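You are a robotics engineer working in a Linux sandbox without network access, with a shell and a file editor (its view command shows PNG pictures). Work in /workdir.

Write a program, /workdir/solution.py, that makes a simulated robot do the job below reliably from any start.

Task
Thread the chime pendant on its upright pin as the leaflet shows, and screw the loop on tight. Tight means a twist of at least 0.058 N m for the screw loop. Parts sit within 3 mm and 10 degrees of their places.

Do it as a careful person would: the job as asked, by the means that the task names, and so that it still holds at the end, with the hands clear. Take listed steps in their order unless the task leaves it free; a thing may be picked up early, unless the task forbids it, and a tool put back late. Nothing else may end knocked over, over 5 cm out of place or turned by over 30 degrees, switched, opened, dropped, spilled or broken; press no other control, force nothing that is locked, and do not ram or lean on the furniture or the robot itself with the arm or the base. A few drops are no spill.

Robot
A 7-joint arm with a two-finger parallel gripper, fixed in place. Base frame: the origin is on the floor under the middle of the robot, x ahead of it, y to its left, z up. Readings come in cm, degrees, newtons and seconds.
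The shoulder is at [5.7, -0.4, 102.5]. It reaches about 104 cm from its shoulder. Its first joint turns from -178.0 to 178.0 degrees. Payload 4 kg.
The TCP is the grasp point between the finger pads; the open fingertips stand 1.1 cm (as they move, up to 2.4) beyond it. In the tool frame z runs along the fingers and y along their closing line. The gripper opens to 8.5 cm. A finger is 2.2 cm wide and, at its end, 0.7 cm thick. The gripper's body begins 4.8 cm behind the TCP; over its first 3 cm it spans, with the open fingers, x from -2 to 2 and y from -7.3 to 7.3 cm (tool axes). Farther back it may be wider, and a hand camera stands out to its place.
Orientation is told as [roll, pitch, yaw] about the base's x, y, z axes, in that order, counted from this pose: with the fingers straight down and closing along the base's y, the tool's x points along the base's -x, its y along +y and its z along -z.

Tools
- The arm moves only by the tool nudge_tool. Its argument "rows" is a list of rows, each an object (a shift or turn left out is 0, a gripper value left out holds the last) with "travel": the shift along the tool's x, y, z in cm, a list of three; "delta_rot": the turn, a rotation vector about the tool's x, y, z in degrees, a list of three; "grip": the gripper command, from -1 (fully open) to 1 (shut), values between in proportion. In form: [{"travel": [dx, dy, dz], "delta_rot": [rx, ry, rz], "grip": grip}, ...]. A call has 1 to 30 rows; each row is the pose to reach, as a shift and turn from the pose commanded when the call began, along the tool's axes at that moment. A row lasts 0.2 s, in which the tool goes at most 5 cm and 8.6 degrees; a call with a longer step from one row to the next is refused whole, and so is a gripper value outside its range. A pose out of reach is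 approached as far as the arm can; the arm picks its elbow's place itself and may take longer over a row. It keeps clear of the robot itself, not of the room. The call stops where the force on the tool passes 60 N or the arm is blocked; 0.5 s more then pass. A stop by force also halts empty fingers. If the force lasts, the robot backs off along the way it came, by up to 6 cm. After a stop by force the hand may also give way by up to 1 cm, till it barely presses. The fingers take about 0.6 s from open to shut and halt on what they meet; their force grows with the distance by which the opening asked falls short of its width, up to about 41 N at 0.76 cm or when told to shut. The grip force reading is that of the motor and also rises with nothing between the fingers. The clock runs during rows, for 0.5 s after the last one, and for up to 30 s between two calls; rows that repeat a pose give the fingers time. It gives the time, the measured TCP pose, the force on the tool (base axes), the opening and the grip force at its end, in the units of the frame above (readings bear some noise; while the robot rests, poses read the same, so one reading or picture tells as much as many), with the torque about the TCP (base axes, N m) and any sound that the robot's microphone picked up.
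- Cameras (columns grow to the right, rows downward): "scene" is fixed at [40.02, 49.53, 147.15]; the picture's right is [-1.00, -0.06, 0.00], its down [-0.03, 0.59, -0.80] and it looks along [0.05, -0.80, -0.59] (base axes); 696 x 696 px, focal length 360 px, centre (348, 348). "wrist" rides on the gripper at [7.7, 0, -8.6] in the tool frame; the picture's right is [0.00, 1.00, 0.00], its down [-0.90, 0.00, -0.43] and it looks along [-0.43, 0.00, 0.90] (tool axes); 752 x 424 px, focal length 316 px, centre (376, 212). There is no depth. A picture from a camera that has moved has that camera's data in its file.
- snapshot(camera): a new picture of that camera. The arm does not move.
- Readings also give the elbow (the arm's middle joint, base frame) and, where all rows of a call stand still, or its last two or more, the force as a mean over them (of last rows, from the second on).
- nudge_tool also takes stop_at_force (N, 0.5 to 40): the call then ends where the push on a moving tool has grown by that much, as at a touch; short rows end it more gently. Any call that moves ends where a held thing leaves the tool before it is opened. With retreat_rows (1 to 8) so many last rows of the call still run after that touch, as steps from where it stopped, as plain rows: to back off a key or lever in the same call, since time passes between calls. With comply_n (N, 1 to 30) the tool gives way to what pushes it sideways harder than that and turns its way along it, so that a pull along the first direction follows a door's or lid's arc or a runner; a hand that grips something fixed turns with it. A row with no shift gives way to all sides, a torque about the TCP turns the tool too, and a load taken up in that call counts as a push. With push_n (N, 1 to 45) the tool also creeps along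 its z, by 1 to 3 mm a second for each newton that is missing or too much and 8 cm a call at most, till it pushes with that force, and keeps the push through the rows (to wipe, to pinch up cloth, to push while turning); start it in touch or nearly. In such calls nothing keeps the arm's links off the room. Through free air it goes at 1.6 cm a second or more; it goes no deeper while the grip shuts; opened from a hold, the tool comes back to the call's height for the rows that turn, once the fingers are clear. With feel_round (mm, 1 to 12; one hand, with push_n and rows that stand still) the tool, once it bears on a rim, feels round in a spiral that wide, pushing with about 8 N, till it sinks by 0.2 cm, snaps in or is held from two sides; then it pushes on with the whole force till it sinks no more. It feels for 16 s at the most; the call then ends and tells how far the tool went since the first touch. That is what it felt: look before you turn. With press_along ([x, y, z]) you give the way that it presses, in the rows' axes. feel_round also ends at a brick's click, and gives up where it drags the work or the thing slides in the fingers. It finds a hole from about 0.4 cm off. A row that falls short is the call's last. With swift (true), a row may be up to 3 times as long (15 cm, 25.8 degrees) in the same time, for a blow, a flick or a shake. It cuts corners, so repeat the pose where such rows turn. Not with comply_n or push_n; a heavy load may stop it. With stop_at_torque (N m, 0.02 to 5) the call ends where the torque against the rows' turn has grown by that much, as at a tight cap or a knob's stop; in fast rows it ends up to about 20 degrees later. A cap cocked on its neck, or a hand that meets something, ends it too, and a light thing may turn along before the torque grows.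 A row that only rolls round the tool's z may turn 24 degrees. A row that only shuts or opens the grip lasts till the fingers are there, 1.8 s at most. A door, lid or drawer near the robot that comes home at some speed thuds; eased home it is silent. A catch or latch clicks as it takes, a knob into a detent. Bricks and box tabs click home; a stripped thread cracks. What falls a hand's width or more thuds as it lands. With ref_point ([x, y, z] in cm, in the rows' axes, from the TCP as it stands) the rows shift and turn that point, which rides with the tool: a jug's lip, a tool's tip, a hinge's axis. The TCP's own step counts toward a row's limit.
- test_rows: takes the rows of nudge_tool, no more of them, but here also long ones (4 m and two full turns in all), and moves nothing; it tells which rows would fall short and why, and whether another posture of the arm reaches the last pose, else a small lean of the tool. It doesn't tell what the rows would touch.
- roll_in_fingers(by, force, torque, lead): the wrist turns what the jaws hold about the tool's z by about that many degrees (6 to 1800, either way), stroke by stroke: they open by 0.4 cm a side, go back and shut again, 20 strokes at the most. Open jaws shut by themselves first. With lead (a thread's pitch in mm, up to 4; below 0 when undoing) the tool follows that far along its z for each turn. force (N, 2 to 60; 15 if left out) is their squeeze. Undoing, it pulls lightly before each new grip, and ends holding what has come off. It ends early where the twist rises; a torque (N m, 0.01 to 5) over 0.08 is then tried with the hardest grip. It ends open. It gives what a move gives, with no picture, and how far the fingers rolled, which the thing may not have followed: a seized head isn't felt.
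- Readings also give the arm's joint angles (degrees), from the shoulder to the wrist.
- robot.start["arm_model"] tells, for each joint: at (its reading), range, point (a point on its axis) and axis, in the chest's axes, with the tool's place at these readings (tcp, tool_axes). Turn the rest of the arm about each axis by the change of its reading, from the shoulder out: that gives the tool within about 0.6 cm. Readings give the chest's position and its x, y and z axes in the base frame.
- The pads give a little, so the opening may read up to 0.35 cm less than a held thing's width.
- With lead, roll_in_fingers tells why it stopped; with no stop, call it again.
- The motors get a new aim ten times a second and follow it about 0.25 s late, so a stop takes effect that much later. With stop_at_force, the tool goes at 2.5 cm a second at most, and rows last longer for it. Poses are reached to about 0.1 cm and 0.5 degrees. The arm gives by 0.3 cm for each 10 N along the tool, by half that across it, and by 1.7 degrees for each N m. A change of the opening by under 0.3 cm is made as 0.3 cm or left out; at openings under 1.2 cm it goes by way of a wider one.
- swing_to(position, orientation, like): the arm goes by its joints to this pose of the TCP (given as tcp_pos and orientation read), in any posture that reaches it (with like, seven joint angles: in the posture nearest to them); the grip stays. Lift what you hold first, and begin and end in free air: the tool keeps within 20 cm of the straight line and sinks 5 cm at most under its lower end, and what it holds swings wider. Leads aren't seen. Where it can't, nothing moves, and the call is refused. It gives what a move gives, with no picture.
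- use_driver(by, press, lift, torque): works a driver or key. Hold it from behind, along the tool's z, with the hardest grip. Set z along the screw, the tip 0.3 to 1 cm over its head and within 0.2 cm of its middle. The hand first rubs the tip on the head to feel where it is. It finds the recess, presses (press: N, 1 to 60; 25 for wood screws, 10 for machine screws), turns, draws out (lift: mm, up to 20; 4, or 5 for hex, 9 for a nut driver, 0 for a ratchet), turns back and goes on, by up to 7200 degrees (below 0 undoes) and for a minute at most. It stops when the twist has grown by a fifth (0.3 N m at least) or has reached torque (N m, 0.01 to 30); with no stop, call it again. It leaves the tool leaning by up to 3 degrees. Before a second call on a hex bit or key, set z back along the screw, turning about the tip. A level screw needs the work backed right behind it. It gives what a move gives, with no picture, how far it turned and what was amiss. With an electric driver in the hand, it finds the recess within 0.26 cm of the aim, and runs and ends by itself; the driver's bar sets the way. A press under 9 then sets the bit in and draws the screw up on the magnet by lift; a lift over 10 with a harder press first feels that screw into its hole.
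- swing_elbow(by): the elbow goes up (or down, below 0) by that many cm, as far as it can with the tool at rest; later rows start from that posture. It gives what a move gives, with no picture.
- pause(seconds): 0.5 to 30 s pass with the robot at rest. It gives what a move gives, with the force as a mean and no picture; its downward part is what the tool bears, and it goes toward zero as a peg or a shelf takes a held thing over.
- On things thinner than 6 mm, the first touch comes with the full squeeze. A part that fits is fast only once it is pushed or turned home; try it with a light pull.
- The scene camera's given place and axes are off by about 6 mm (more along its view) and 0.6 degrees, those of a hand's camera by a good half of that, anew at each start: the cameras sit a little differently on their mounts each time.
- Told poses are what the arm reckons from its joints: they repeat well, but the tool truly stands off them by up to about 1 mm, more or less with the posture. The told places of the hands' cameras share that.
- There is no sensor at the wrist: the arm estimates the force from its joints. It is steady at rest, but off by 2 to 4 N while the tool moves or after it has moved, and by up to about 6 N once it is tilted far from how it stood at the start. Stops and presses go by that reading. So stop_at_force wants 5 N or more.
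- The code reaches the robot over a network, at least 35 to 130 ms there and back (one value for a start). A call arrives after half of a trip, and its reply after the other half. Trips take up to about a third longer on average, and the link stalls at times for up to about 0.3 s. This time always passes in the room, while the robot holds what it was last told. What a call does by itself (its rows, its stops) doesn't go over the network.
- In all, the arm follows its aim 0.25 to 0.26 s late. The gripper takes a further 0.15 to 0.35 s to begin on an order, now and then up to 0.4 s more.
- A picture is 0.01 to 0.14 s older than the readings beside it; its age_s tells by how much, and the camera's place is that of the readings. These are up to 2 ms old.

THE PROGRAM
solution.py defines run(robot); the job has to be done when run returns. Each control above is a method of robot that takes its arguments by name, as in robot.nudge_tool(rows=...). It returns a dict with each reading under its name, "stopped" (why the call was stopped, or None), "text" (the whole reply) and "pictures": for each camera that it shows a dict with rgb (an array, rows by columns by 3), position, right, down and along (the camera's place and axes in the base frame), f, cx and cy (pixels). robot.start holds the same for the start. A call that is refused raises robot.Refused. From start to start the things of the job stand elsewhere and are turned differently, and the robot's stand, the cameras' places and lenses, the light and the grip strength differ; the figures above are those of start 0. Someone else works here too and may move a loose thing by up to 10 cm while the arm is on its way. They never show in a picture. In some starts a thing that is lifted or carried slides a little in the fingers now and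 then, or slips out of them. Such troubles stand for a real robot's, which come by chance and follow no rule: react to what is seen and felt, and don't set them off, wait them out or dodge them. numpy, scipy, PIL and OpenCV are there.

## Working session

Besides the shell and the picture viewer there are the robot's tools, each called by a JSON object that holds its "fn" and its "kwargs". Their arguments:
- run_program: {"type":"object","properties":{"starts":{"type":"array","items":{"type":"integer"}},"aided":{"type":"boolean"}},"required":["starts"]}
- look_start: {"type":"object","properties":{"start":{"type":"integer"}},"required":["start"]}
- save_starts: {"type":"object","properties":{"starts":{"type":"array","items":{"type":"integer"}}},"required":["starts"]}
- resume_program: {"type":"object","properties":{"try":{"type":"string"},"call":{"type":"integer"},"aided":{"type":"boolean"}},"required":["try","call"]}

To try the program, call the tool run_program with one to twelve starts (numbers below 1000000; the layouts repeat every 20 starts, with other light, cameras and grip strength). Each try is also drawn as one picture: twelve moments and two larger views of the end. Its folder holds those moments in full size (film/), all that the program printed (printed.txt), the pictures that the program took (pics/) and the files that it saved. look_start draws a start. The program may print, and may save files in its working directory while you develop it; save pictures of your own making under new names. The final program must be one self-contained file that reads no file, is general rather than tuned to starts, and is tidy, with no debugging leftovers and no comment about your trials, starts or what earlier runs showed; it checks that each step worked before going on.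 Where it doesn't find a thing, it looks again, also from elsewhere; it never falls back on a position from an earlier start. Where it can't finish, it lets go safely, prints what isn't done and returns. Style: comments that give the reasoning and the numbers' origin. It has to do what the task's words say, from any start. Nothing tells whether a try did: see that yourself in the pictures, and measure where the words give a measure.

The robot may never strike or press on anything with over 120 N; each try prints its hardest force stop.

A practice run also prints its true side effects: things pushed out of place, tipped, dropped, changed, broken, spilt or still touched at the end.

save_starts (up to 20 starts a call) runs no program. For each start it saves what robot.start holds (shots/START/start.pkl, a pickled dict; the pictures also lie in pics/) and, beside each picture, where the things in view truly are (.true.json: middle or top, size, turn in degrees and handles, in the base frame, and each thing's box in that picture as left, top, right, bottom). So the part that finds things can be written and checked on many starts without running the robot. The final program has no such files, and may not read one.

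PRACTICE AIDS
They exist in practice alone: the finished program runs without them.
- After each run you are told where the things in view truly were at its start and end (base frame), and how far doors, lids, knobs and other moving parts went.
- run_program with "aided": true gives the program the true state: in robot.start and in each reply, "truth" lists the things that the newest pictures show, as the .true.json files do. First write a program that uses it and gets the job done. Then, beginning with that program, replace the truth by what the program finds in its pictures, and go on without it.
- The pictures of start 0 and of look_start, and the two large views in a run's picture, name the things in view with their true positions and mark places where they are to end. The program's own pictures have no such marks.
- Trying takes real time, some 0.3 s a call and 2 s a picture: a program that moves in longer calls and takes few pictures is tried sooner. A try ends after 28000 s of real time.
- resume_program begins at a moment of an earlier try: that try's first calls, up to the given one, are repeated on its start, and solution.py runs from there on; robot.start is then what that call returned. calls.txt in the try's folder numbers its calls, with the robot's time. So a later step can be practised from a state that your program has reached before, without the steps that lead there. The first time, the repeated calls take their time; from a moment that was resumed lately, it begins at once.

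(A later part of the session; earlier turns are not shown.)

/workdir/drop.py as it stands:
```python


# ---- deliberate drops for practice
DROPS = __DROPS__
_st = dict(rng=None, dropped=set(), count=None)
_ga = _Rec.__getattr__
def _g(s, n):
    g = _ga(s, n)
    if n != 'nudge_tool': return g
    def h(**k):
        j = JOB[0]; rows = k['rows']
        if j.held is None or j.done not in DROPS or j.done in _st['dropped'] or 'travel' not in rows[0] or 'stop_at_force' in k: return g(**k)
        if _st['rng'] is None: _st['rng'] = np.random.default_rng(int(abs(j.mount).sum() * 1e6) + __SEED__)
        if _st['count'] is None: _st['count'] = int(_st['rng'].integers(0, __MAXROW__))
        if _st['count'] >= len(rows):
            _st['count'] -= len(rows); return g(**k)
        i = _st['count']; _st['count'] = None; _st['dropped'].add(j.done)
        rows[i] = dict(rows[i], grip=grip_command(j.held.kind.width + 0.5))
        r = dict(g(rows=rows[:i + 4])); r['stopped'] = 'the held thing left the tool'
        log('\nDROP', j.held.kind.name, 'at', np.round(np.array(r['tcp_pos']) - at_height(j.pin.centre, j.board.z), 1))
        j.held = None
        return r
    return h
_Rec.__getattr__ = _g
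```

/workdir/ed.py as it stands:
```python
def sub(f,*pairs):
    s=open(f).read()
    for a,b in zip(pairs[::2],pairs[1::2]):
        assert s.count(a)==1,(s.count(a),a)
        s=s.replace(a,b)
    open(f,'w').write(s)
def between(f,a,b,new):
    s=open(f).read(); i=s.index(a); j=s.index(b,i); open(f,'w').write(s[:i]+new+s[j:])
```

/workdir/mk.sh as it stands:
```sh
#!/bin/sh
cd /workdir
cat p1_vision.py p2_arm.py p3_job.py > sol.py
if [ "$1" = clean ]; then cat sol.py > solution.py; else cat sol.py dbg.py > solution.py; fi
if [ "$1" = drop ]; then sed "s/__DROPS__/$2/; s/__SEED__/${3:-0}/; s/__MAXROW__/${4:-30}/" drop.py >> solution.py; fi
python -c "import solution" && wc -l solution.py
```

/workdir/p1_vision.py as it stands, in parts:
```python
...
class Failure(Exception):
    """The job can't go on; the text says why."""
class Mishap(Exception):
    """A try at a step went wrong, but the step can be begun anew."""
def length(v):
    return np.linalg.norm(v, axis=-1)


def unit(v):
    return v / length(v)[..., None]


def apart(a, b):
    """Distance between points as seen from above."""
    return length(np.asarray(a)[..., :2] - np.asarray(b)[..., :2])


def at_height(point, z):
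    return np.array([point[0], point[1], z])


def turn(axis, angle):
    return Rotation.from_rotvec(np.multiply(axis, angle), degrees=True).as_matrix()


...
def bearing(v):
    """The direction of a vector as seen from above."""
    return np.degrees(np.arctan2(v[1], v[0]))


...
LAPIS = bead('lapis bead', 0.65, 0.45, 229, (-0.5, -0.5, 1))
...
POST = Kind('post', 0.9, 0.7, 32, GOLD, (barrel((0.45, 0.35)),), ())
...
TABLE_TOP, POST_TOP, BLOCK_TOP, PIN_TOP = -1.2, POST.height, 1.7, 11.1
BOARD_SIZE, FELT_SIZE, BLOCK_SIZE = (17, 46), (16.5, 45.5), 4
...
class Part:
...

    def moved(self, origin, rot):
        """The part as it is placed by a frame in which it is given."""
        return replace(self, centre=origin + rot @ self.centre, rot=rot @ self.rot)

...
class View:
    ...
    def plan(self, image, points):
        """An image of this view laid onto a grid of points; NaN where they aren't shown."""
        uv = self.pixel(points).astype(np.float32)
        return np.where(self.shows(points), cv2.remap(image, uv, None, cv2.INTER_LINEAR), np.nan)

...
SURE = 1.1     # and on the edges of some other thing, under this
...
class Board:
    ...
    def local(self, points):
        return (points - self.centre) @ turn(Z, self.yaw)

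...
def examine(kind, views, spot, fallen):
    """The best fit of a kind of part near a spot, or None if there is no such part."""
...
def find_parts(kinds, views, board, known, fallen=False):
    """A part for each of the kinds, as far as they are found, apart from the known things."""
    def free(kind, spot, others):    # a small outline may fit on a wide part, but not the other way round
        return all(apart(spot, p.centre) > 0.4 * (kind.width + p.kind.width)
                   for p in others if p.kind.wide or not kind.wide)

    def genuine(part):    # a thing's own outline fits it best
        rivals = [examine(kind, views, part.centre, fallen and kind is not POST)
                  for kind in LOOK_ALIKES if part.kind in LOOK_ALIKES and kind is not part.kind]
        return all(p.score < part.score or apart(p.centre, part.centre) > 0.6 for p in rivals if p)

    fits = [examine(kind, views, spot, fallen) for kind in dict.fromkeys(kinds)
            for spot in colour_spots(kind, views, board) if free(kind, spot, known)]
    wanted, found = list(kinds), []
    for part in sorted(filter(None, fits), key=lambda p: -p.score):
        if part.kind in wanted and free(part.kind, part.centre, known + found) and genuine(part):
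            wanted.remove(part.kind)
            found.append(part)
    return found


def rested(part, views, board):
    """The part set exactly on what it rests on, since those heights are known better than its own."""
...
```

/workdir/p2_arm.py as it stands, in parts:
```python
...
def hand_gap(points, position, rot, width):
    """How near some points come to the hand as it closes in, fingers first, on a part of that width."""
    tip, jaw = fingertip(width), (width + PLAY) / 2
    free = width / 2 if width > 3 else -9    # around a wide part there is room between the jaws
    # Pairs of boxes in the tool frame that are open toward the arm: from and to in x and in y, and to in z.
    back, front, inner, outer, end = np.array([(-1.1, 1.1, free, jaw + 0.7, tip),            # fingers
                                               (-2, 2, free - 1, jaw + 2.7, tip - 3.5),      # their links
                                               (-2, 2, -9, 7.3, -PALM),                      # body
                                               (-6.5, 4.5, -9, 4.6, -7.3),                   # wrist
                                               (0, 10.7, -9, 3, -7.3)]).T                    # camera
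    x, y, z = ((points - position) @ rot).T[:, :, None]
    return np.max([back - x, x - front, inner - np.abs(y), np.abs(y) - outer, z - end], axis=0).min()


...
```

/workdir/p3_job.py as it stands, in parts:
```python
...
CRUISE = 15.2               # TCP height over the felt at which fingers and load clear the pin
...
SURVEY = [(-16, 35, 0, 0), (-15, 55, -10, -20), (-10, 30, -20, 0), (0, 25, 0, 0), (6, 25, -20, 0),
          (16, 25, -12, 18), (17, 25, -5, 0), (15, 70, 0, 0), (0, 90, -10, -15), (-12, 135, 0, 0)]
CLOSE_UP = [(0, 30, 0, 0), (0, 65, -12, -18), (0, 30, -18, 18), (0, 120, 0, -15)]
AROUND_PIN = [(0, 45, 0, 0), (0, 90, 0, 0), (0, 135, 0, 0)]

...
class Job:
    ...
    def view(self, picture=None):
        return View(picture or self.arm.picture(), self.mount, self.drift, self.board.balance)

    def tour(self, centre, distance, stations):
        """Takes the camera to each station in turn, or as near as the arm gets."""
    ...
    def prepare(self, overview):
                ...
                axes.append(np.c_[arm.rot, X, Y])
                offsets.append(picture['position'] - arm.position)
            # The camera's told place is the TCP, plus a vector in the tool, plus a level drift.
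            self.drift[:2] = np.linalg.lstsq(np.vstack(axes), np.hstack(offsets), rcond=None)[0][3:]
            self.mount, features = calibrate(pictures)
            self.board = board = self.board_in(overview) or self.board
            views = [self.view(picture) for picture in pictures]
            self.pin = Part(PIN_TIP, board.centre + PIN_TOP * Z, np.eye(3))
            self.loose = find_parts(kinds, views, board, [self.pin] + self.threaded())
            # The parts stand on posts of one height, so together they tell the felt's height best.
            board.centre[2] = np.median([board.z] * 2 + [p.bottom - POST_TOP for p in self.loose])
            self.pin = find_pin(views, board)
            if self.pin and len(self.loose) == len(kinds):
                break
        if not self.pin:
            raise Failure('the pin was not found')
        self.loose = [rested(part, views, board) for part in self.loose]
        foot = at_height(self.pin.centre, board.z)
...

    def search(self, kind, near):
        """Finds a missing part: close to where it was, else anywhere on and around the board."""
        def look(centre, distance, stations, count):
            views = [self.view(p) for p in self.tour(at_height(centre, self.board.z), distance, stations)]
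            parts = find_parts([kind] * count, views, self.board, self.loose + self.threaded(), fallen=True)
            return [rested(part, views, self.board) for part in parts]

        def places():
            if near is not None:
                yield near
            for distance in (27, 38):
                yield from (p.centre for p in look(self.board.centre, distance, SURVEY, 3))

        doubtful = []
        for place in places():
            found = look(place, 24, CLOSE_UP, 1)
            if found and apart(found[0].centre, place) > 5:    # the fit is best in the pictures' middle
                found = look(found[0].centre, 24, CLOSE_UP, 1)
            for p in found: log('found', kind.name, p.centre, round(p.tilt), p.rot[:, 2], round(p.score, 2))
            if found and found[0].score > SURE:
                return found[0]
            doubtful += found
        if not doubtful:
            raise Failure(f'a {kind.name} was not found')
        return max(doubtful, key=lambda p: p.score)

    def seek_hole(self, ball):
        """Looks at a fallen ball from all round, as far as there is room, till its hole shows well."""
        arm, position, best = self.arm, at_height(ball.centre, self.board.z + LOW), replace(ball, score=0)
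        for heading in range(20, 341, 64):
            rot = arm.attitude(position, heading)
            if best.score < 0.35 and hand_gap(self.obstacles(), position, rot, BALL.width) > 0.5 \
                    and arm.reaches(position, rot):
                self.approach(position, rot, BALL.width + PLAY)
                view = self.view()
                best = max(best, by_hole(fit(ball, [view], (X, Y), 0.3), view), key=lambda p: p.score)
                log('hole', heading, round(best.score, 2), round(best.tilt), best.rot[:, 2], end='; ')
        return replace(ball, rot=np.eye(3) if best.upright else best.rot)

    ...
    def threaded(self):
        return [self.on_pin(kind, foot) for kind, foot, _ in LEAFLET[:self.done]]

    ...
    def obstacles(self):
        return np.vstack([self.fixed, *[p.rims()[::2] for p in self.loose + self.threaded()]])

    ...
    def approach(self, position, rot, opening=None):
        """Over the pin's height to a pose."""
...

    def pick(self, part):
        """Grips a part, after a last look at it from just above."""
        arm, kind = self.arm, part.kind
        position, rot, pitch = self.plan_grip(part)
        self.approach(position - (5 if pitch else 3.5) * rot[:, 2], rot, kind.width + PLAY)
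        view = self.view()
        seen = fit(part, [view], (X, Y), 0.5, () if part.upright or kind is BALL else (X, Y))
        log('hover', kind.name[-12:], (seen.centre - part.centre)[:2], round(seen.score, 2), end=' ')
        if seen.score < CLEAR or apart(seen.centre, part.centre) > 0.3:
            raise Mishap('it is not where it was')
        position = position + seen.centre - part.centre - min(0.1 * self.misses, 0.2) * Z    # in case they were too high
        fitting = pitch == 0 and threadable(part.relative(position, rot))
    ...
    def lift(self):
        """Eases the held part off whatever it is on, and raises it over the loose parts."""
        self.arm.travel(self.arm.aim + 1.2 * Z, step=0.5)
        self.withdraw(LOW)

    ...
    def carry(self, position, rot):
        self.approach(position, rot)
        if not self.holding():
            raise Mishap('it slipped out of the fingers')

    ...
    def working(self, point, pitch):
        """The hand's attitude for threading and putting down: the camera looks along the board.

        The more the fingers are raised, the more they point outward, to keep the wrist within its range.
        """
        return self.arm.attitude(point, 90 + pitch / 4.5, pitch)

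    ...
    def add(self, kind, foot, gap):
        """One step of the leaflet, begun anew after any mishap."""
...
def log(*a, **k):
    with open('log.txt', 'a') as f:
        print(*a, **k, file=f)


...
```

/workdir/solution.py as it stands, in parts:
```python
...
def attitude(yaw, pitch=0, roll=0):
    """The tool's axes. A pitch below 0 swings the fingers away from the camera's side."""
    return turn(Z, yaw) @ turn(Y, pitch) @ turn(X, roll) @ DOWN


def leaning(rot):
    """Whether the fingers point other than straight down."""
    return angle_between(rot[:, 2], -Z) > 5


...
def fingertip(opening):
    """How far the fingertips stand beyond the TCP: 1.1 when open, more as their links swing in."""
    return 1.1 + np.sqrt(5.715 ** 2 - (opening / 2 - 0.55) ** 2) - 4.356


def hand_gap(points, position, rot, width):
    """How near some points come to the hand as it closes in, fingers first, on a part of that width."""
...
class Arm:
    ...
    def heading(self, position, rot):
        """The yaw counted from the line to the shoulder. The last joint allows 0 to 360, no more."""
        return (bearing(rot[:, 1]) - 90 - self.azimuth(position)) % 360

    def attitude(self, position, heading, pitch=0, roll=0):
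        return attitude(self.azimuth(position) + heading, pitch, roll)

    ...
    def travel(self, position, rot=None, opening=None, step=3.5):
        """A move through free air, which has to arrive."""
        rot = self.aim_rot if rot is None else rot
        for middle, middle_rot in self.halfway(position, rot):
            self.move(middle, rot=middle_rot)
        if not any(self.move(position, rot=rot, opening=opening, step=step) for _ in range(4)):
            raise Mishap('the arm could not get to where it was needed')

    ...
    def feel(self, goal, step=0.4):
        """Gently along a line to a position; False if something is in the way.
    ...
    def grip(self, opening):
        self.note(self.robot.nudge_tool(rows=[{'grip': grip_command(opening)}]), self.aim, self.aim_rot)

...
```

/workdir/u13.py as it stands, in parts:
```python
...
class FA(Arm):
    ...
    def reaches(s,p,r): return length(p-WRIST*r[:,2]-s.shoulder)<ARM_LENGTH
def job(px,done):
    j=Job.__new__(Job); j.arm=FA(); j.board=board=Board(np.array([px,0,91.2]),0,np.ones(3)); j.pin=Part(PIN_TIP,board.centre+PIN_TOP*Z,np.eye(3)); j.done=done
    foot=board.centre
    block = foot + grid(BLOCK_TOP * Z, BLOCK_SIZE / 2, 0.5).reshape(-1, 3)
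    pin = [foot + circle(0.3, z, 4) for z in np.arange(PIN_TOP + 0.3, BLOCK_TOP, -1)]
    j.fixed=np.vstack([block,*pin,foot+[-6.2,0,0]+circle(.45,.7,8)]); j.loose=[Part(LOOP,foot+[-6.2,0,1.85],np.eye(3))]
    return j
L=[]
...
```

```bash
cd /workdir && python - <<'E'
from ed import *
sub('p1_vision.py',
"""        return all(apart(spot, p.centre) > 0.4 * (kind.width + p.kind.width)
                   for p in others if p.kind.wide or not kind.wide)
""",
"""        return all(length(spot - p.centre) > 0.4 * (kind.width + p.kind.width)
                   for p in others if p.kind.wide or not kind.wide)

    def unhidden(spot):    # the views in which no known thing stands before it
        return [v for v in views if not any(p.hides(spot, v.eye) for p in known)]
""",
"rivals = [examine(kind, views, part.centre, fallen and kind is not POST)","rivals = [examine(kind, unhidden(part.centre), part.centre, fallen and kind is not POST)",
"fits = [examine(kind, views, spot, fallen) for kind in dict.fromkeys(kinds)","fits = [examine(kind, unhidden(spot), spot, fallen) for kind in dict.fromkeys(kinds)",
"""    def moved(self, origin, rot):
""",'''    def hides(self, point, eye):
        """Whether it stands between a point and an eye."""
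        way, sight = self.centre - point, unit(eye - point)
        return way @ sight > 0 and length(np.cross(way, sight)) < self.kind.width / 2

    def moved(self, origin, rot):
''')
sub('p3_job.py',
"""            self.loose = find_parts(kinds, views, board, [self.pin] + self.threaded())
""","""            shaft = [replace(self.pin, centre=board.centre + z * Z) for z in np.arange(BLOCK_TOP, 5, 0.4)]
            self.loose = find_parts(kinds, views, board, shaft + self.threaded())
""")
between('p3_job.py',"    def search(self, kind, near):","    def seek_hole(self, ball):",
'''    def search(self, kind, near):
        """Finds a missing part: close to where it was, else anywhere on and around the board."""
        def look(centre, distance, stations, count):
            views = [self.view(p) for p in self.tour(at_height(centre, self.board.z), distance, stations)]
            parts = find_parts([kind] * count, views, self.board, self.loose + self.threaded(), fallen=True)
            return [rested(part, views, self.board) for part in parts]

        def close_up(place):    # what is threaded hides things next to it, so there the camera goes all round
            return look(place, 24, CLOSE_UP + FAR_SIDE * bool(apart(place, self.pin.centre) < 7), 1)

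        def places():
            if near is not None:
                yield near
            for distance in (27, 38):
                yield from (p.centre for p in look(self.board.centre, distance, SURVEY, 3))

        doubtful = []
        for place in places():
            found = close_up(place)
            if found and apart(found[0].centre, place) > 5:    # the fit is best in the pictures' middle
                found = close_up(found[0].centre)
            for p in found: log('found', kind.name, p.centre, round(p.tilt), p.rot[:, 2], round(p.score, 2))
            if found and found[0].score > SURE:
                return found[0]
            doubtful += found
        if not doubtful:
            raise Failure(f'a {kind.name} was not found')
        return max(doubtful, key=lambda p: p.score)

''')
sub('p3_job.py',
"""AROUND_PIN = [""","""FAR_SIDE = [(0, 190, 0, 0), (0, 250, 0, 0), (0, 310, -12, 0)]
AROUND_PIN = [""",
"""    def pick(self, part):
        \"\"\"Grips a part, after a last look at it from just above.\"\"\"
        arm, kind = self.arm, part.kind
""",
'''    def cornered(self, part):
        """Whether a small part lies too close beside the block to be gripped."""
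        along, out = np.sort(np.abs(self.board.local(part.centre)[:2])) - BLOCK_SIZE / 2
        return not part.kind.wide and along < 1 and 0.3 < out < part.kind.width / 2 + 0.6 + self.misses % 2

    def sweep(self, part):
        """Pushes a part along the block's side into the open, with the shut fingers leaning away from the pin."""
        arm, board, points, plans = self.arm, self.board, self.obstacles(), []
        side = board.yaw + 90 * round(bearing(board.local(part.centre)) / 90)
        axes = turn(Z, side)
        out, along, _ = (part.centre - board.centre) @ axes
        for pitch, way in itertools.product((14, -14, 17, -17, 21, -21), (1, -1)):
            rot = attitude(side + 180 * (pitch < 0), pitch)
            # The pads' inner corner keeps clear of the block, and their outer one of the felt.
            tips = [[max(out - 0.6, BLOCK_SIZE / 2 + 1.3), y, 0.05 + 1.1 * abs(rot[2, 0])]
                    for y in np.linspace(along - 2.2 * way, 4.5 * way, 8)]
            path = board.centre + tips @ axes.T - fingertip(0) * rot[:, 2]
            gap = min(hand_gap(points, position, rot, 0) for position in path)
            if gap > -0.1 and 10 < arm.heading(path[0], rot) < 350:
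                plans.append((abs(pitch) - way * along - 50 * min(gap, 0.15), path[0], path[-1], rot))
        for _, start, end, rot in sorted(plans, key=lambda plan: plan[0]):
            if arm.reaches(start, rot) and arm.reaches(end, rot):
                log('sweep', round(out, 2), round(along, 2), round(_, 1), round(arm.heading(start, rot)), rot[2, 0].round(2), end=' ')
                self.approach(start - 2.5 * rot[:, 2], rot, 0.3)
                if arm.feel(start):
                    arm.feel(end)
                raise Mishap('it had to be pushed away from the block')

    def pick(self, part):
        """Grips a part, after a last look at it from just above."""
        arm, kind = self.arm, part.kind
        if self.cornered(part):
            self.sweep(part)
''')
E
cat > near.py <<'E'


# ---- deliberate drops beside the block for practice
_th = Job.thread; _dr = set(); _rng = []
def _t(self, depth):
    if self.held.kind.wide or self.done in _dr or leaning(self.arm.rot): return _th(self, depth)
    _dr.add(self.done)
    if not _rng: _rng.append(np.random.default_rng(int(abs(self.mount).sum() * 1e6) + __SEED__))
    r = _rng[0]
    d = turn(Z, 90 * r.integers(4)) @ [r.uniform(2.75, 3.1), r.uniform(-1.5, 1.5), 0]
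    self.lift()
    p = at_height(self.pin.centre + d, self.board.z + CRUISE)
    self.carry(p, self.working(p, 0))
    self.arm.travel(p - 1.5 * Z)
    self.arm.grip(self.held.kind.width + 0.6); self.held = None
    log('\nDROP at', d)
    raise Mishap('dropped')
Job.thread = _t
E
./mk.sh; sed 's/__SEED__/0/' near.py >> solution.py; python -c "import solution"; cat > u14.py <<'E'
from u13 import *
class Done(Exception): pass
for px in (50.5,65.5):
  for done in (1,8):
    j=job(px,done); j.approach=lambda *a:(_ for _ in ()).throw(Done())
    for s in range(4):
        for t in (-1.5,0.3):
            try: j.sweep(Part(LAPIS,j.board.centre+turn(Z,90*s)@[2.7,t,.45],np.eye(3))); print('none',end=' | ')
            except Done: print(*L[-1][3:],end=' | ')
    print()
E
python u14.py
```

```text
1400 solution.py
12.0 179 -0.36 | 13.2 182 -0.36 | 12.0 85 0.36 | 13.2 85 0.36 | 12.3 181 0.29 | 13.5 177 0.29 | 12.0 275 0.36 | 13.2 276 0.36 | 
12.0 179 -0.36 | 13.2 182 -0.36 | 12.0 85 0.36 | 13.2 85 0.36 | 12.3 181 0.29 | 13.5 177 0.29 | 12.0 275 0.36 | 13.2 276 0.36 | 
none | none | 12.0 86 0.36 | 13.2 86 0.36 | 12.3 181 0.29 | 13.5 178 0.29 | 12.0 274 0.36 | 13.2 274 0.36 | 
none | none | 12.0 86 0.36 | 13.2 86 0.36 | 12.3 181 0.29 | 13.5 178 0.29 | 12.0 274 0.36 | 13.2 274 0.36 | 
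```

```bash
cd /workdir && sed -i 's/(-6.5, 4.5, -9, 4.6, -7.3),                   # wrist/(-6.5, 4.5, -9, 4.6, -7.8),                   # wrist/' p2_arm.py && ./mk.sh && python u14.py && sed 's/__SEED__/0/' near.py >> solution.py; python -c "import solution"
```

```text
1400 solution.py
5.0 179 -0.24 | 6.2 182 -0.24 | 5.0 265 -0.24 | 6.2 265 -0.24 | 12.3 181 0.29 | 13.5 177 0.29 | 5.0 95 -0.24 | 6.2 95 -0.24 | 
8.0 179 -0.29 | 9.2 182 -0.29 | 8.0 265 -0.29 | 9.2 265 -0.29 | 12.3 181 0.29 | 13.5 177 0.29 | 8.0 95 -0.29 | 9.2 95 -0.29 | 
none | none | 5.0 266 -0.24 | 6.2 266 -0.24 | 12.3 181 0.29 | 13.5 178 0.29 | 5.0 94 -0.24 | 6.2 94 -0.24 | 
none | none | 8.0 266 -0.29 | 9.2 266 -0.29 | 12.3 181 0.29 | 13.5 178 0.29 | 8.0 94 -0.29 | 9.2 94 -0.29 | 
```

{"fn": "run_program", "kwargs": {"starts": [46,47,49], "aided": true}}

```text
start 46: the program ran to its end; ended at 275 s after 165 calls; force stops 0; side effects: none; picture: runs/028_start46/film.png
truly, at the start (base frame, cm): carnelian bead middle [50.0, 3.0, 92.3], turned -90.0 degrees; fluted spacer middle [50.0, -13.0, 92.1], turned -90.0 degrees; pierced dome middle [59.5, 5.0, 92.6], turned -90.0 degrees; chime ball middle [50.0, 13.5, 92.6], turned -90.0 degrees; gilt band middle [59.5, 13.5, 92.3], turned -90.0 degrees; pierced dome middle [59.5, -15.0, 92.6], turned -90.0 degrees; fluted spacer middle [50.0, -18.2, 92.1], turned -90.0 degrees; lapis bead middle [50.0, 8.2, 92.3], turned -90.0 degrees; fluted spacer middle [50.0, -23.5, 92.1], turned -90.0 degrees; screw loop middle [49.3, -5.0, 93.0], turned -90.0 degrees; pendant pin middle [55.5, -5.0, 96.8], turned -90.0 degrees; bead board middle [55.5, -5.0, 91.4], turned -90.0 degrees; pendant leaflet middle [74.5, -4.2, 102.0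], turned -90.0 degrees
truly, at the end (base frame, cm): carnelian bead middle [55.5, -5.0, 93.6], turned 160.0 degrees; fluted spacer middle [58.5, -6.5, 91.4], turned -7.0 degrees; pierced dome middle [59.5, 5.0, 92.6], turned -90.0 degrees; chime ball middle [50.0, 13.5, 92.6], turned -90.0 degrees; gilt band middle [59.5, 13.5, 92.3], turned -90.0 degrees; pierced dome middle [59.5, -15.0, 92.6], turned -90.0 degrees; fluted spacer middle [50.0, -18.2, 92.1], turned -90.0 degrees; turquoise bead middle [55.9, -23.5, 92.4], turned -90.0 degrees; fluted spacer middle [50.0, -23.5, 92.1], turned -90.0 degrees; carnelian bead middle [61.7, -23.5, 92.3], turned -90.0 degrees; screw loop middle [49.3, -5.0, 93.0], turned -90.0 degrees; pendant pin middle [55.5, -5.0, 96.8], turned -90.0 degrees; bead board middle [55.5, -5.0, 91.4], turned -90.0 degrees; pendant leaflet middle [74.5, -4.2, 102.0], turned -90.0 degrees; medium doming die middle [76.0, 22.0, 92.6], turned -90.0 degrees; silver ring middle [74.3, -36.3, 90.6], turned -90.0 degrees
truly, parts that move: chain-nose pliers handle turns from 0 (shut) to 28 (open) degrees: 0 at the start, 0 to 0 on the way, 0 at the end
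Step 1, carnelian bead: dropped.
Step 1, carnelian bead: it had to be pushed away from the block.
Step 2, fluted spacer: dropped.
Stopped: the fluted spacer lies where the fingers can not take it. Not done: fluted spacer, pierced dome (cup), chime ball, gilt band, pierced dome (cap), fluted spacer, turquoise bead, lapis bead, fluted spacer, carnelian bead, screw loop

start 47: the program ran to its end; ended at 609 s after 377 calls; force stops 0; side effects: none; picture: runs/028_start47/film.png
truly, at the start (base frame, cm): carnelian bead middle [45.0, -2.0, 92.3], turned -90.0 degrees; fluted spacer middle [45.0, -18.0, 92.1], turned -90.0 degrees; pierced dome middle [54.5, 0.0, 92.6], turned -90.0 degrees; chime ball middle [45.0, 8.5, 92.6], turned -90.0 degrees; gilt band middle [54.5, 8.5, 92.3], turned -90.0 degrees; pierced dome middle [54.5, -20.0, 92.6], turned -90.0 degrees; fluted spacer middle [45.0, -23.2, 92.1], turned -90.0 degrees; turquoise bead middle [50.9, -28.5, 92.4], turned -90.0 degrees; lapis bead middle [45.0, 3.2, 92.3], turned -90.0 degrees; fluted spacer middle [45.0, -28.5, 92.1], turned -90.0 degrees; carnelian bead middle [56.7, -28.5, 92.3], turned -90.0 degrees; screw loop middle [44.3, -10.0, 93.0], turned -90.0 degrees; pendant pin middle [50.5, -10.0, 96.8], turned -90.0 degrees; bead board middle [50.5, -10.0, 91.4], turned -90.0 degrees
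truly, at the end (base frame, cm): carnelian bead middle [50.5, -10.1, 93.6], turned 44.0 degrees; fluted spacer middle [53.5, -9.9, 91.4], turned -1.0 degrees; pierced dome middle [54.5, 0.0, 92.6], turned -90.0 degrees; chime ball middle [45.0, 8.5, 92.6], turned -90.0 degrees; gilt band middle [54.5, 8.5, 92.3], turned -90.0 degrees; pierced dome middle [54.5, -20.0, 92.6], turned -90.0 degrees; fluted spacer middle [45.0, -23.2, 92.1], turned -90.0 degrees; turquoise bead middle [50.9, -28.5, 92.4], turned -90.0 degrees; lapis bead middle [45.0, 3.2, 92.3], turned -90.0 degrees; fluted spacer middle [45.0, -28.5, 92.1], turned -90.0 degrees; carnelian bead middle [56.7, -28.5, 92.3], turned -90.0 degrees; screw loop middle [44.3, -10.0, 93.0], turned -90.0 degrees; pendant pin middle [50.5, -10.0, 96.8], turned -90.0 degrees; pendant leaflet middle [69.5, -9.2, 102.0], turned -90.0 degrees; bead board middle [50.5, -10.0, 91.4], turned -90.0 degrees; binding wire spool middle [71.0, -32.5, 92.5], turned -90.0 degrees
truly, parts that move: chain-nose pliers handle turns from 0 (shut) to 28 (open) degrees: 0 at the start, 0 to 0 on the way, 0 at the end
Step 1, carnelian bead: dropped.
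Step 1, carnelian bead: it had to be pushed away from the block.
Step 2, fluted spacer: dropped.
Step 2, fluted spacer: the arm could not get to where it was needed.
Step 2, fluted spacer: the arm could not get to where it was needed.
Step 2, fluted spacer: the arm could not get to where it was needed.
Step 2, fluted spacer: the arm could not get to where it was needed.
Step 2, fluted spacer: the arm could not get to where it was needed.
Step 2, fluted spacer: the arm could not get to where it was needed.
Step 2, fluted spacer: the arm could not get to where it was needed.
Step 2, fluted spacer: the arm could not get to where it was needed.
Step 2, fluted spacer: the arm could not get to where it was needed.
Stopped: the fluted spacer could not be brought to its place. Not done: fluted spacer, pierced dome (cup), chime ball, gilt band, pierced dome (cap), fluted spacer, turquoise bead, lapis bead, fluted spacer, carnelian bead, screw loop

start 49: the program ran to its end; ended at 561 s after 354 calls; force stops 0; side effects: none; picture: runs/028_start49/film.png
truly, at the start (base frame, cm): carnelian bead middle [55.0, -2.0, 92.3], turned -90.0 degrees; fluted spacer middle [55.0, -18.0, 92.1], turned -90.0 degrees; pierced dome middle [64.5, 0.0, 92.6], turned -90.0 degrees; chime ball middle [55.0, 8.5, 92.6], turned -90.0 degrees; gilt band middle [64.5, 8.5, 92.3], turned -90.0 degrees; pierced dome middle [64.5, -20.0, 92.6], turned -90.0 degrees; fluted spacer middle [55.0, -23.2, 92.1], turned -90.0 degrees; turquoise bead middle [60.9, -28.5, 92.4], turned -90.0 degrees; fluted spacer middle [55.0, -28.5, 92.1], turned -90.0 degrees; carnelian bead middle [66.7, -28.5, 92.3], turned -90.0 degrees; screw loop middle [54.3, -10.0, 93.0], turned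 -90.0 degrees; pendant pin middle [60.5, -10.0, 96.8], turned -90.0 degrees; bead board middle [60.5, -10.0, 91.4], turned -90.0 degrees
truly, at the end (base frame, cm): carnelian bead middle [63.3, -9.4, 91.6], turned -14.0 degrees; fluted spacer middle [55.0, -18.0, 92.1], turned -90.0 degrees; pierced dome middle [64.5, 0.0, 92.6], turned -90.0 degrees; chime ball middle [55.0, 8.5, 92.6], turned -90.0 degrees; gilt band middle [64.5, 8.5, 92.3], turned -90.0 degrees; pierced dome middle [64.5, -20.0, 92.6], turned -90.0 degrees; fluted spacer middle [55.0, -23.2, 92.1], turned -90.0 degrees; lapis bead middle [55.0, 3.2, 92.3], turned -90.0 degrees; screw loop middle [54.3, -10.0, 93.0], turned -90.0 degrees; pendant pin middle [60.5, -10.0, 96.8], turned -90.0 degrees; bead board middle [60.5, -10.0, 91.4], turned -90.0 degrees; pendant leaflet middle [79.5, -9.2, 102.0], turned -90.0 degrees; medium doming die middle [81.0, 17.0, 92.6], turned -90.0 degrees; blued steel bar middle [98.6, 0.8, 90.7], turned 89.0 degrees; hand file middle [88.0, -42.5, 91.1], turned -86.0 degrees
Step 1, carnelian bead: dropped.
Step 1, carnelian bead: the arm could not get to where it was needed.
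Step 1, carnelian bead: the arm could not get to where it was needed.
Step 1, carnelian bead: the arm could not get to where it was needed.
Step 1, carnelian bead: the arm could not get to where it was needed.
Step 1, carnelian bead: the arm could not get to where it was needed.
Step 1, carnelian bead: the arm could not get to where it was needed.
Step 1, carnelian bead: the arm could not get to where it was needed.
Step 1, carnelian bead: the arm could not get to where it was needed.
Step 1, carnelian bead: the arm could not get to where it was needed.
Stopped: the carnelian bead could not be brought to its place. Not done: carnelian bead, fluted spacer, pierced dome (cup), chime ball, gilt band, pierced dome (cap), fluted spacer, turquoise bead, lapis bead, fluted spacer, carnelian bead, screw loop
```

```bash
cd /workdir; ls; wc -l p1_vision.py p2_arm.py p3_job.py; ls runs | tail -8; cat mk.sh; cat lg.sh
```

```text
a.txt
an1.py
an2.py
an3.py
b.txt
cal.py
data.py
dbg.py
drop.py
ed.py
fit.py
kin.py
lg.sh
lib0.py
lib1.py
mk.sh
mounts.pkl
mounts2.pkl
near.py
old_gather.py
p1_v3.py
p1_v4.py
p1_vision.py
p2_arm.py
p2_v2.py
p2_v4.py
p3_job.py
p3_v2.py
p3_v3.py
p3_v4.py
params.pkl
pics
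rec.py
runs
samples.pkl
shots
skew.py
sol.py
solution.py
start0
t1.py
t2.py
t3.py
t4.py
t5.py
t6.py
t7.py
tr.py
tune.py
tune2.py
u1.py
u10.py
u11.py
u12.py
u13.py
u14.py
u2.py
u3.py
u4.py
u5.py
u6.py
u7.py
u8.py
u9.py
v1.py
v2.py
v3.py
v4.py
view
vw.py
  611 p1_vision.py
  170 p2_arm.py
  581 p3_job.py
 1362 total
026_start43
027_start46
027_start47
027_start48
027_start49
028_start46
028_start47
028_start49
#!/bin/sh
cd /workdir
cat p1_vision.py p2_arm.py p3_job.py > sol.py
if [ "$1" = clean ]; then cat sol.py > solution.py; else cat sol.py dbg.py > solution.py; fi
if [ "$1" = drop ]; then sed "s/__DROPS__/$2/; s/__SEED__/${3:-0}/; s/__MAXROW__/${4:-30}/" drop.py >> solution.py; fi
python -c "import solution" && wc -l solution.py
#!/bin/sh
for d in "$@"; do echo == $d; tail -n +2 runs/$d/log.txt | grep -v '^$' | sed 's/move<_m<//; s/the force on the tool.*//; s/stopped in row/row/; s/h<//' | grep -v '^plan 0.3 [0-9]* 0 0.0 hover[^A-Z]* pitch 0 [^A-Z]* True$' | cut -c1-240; done
```

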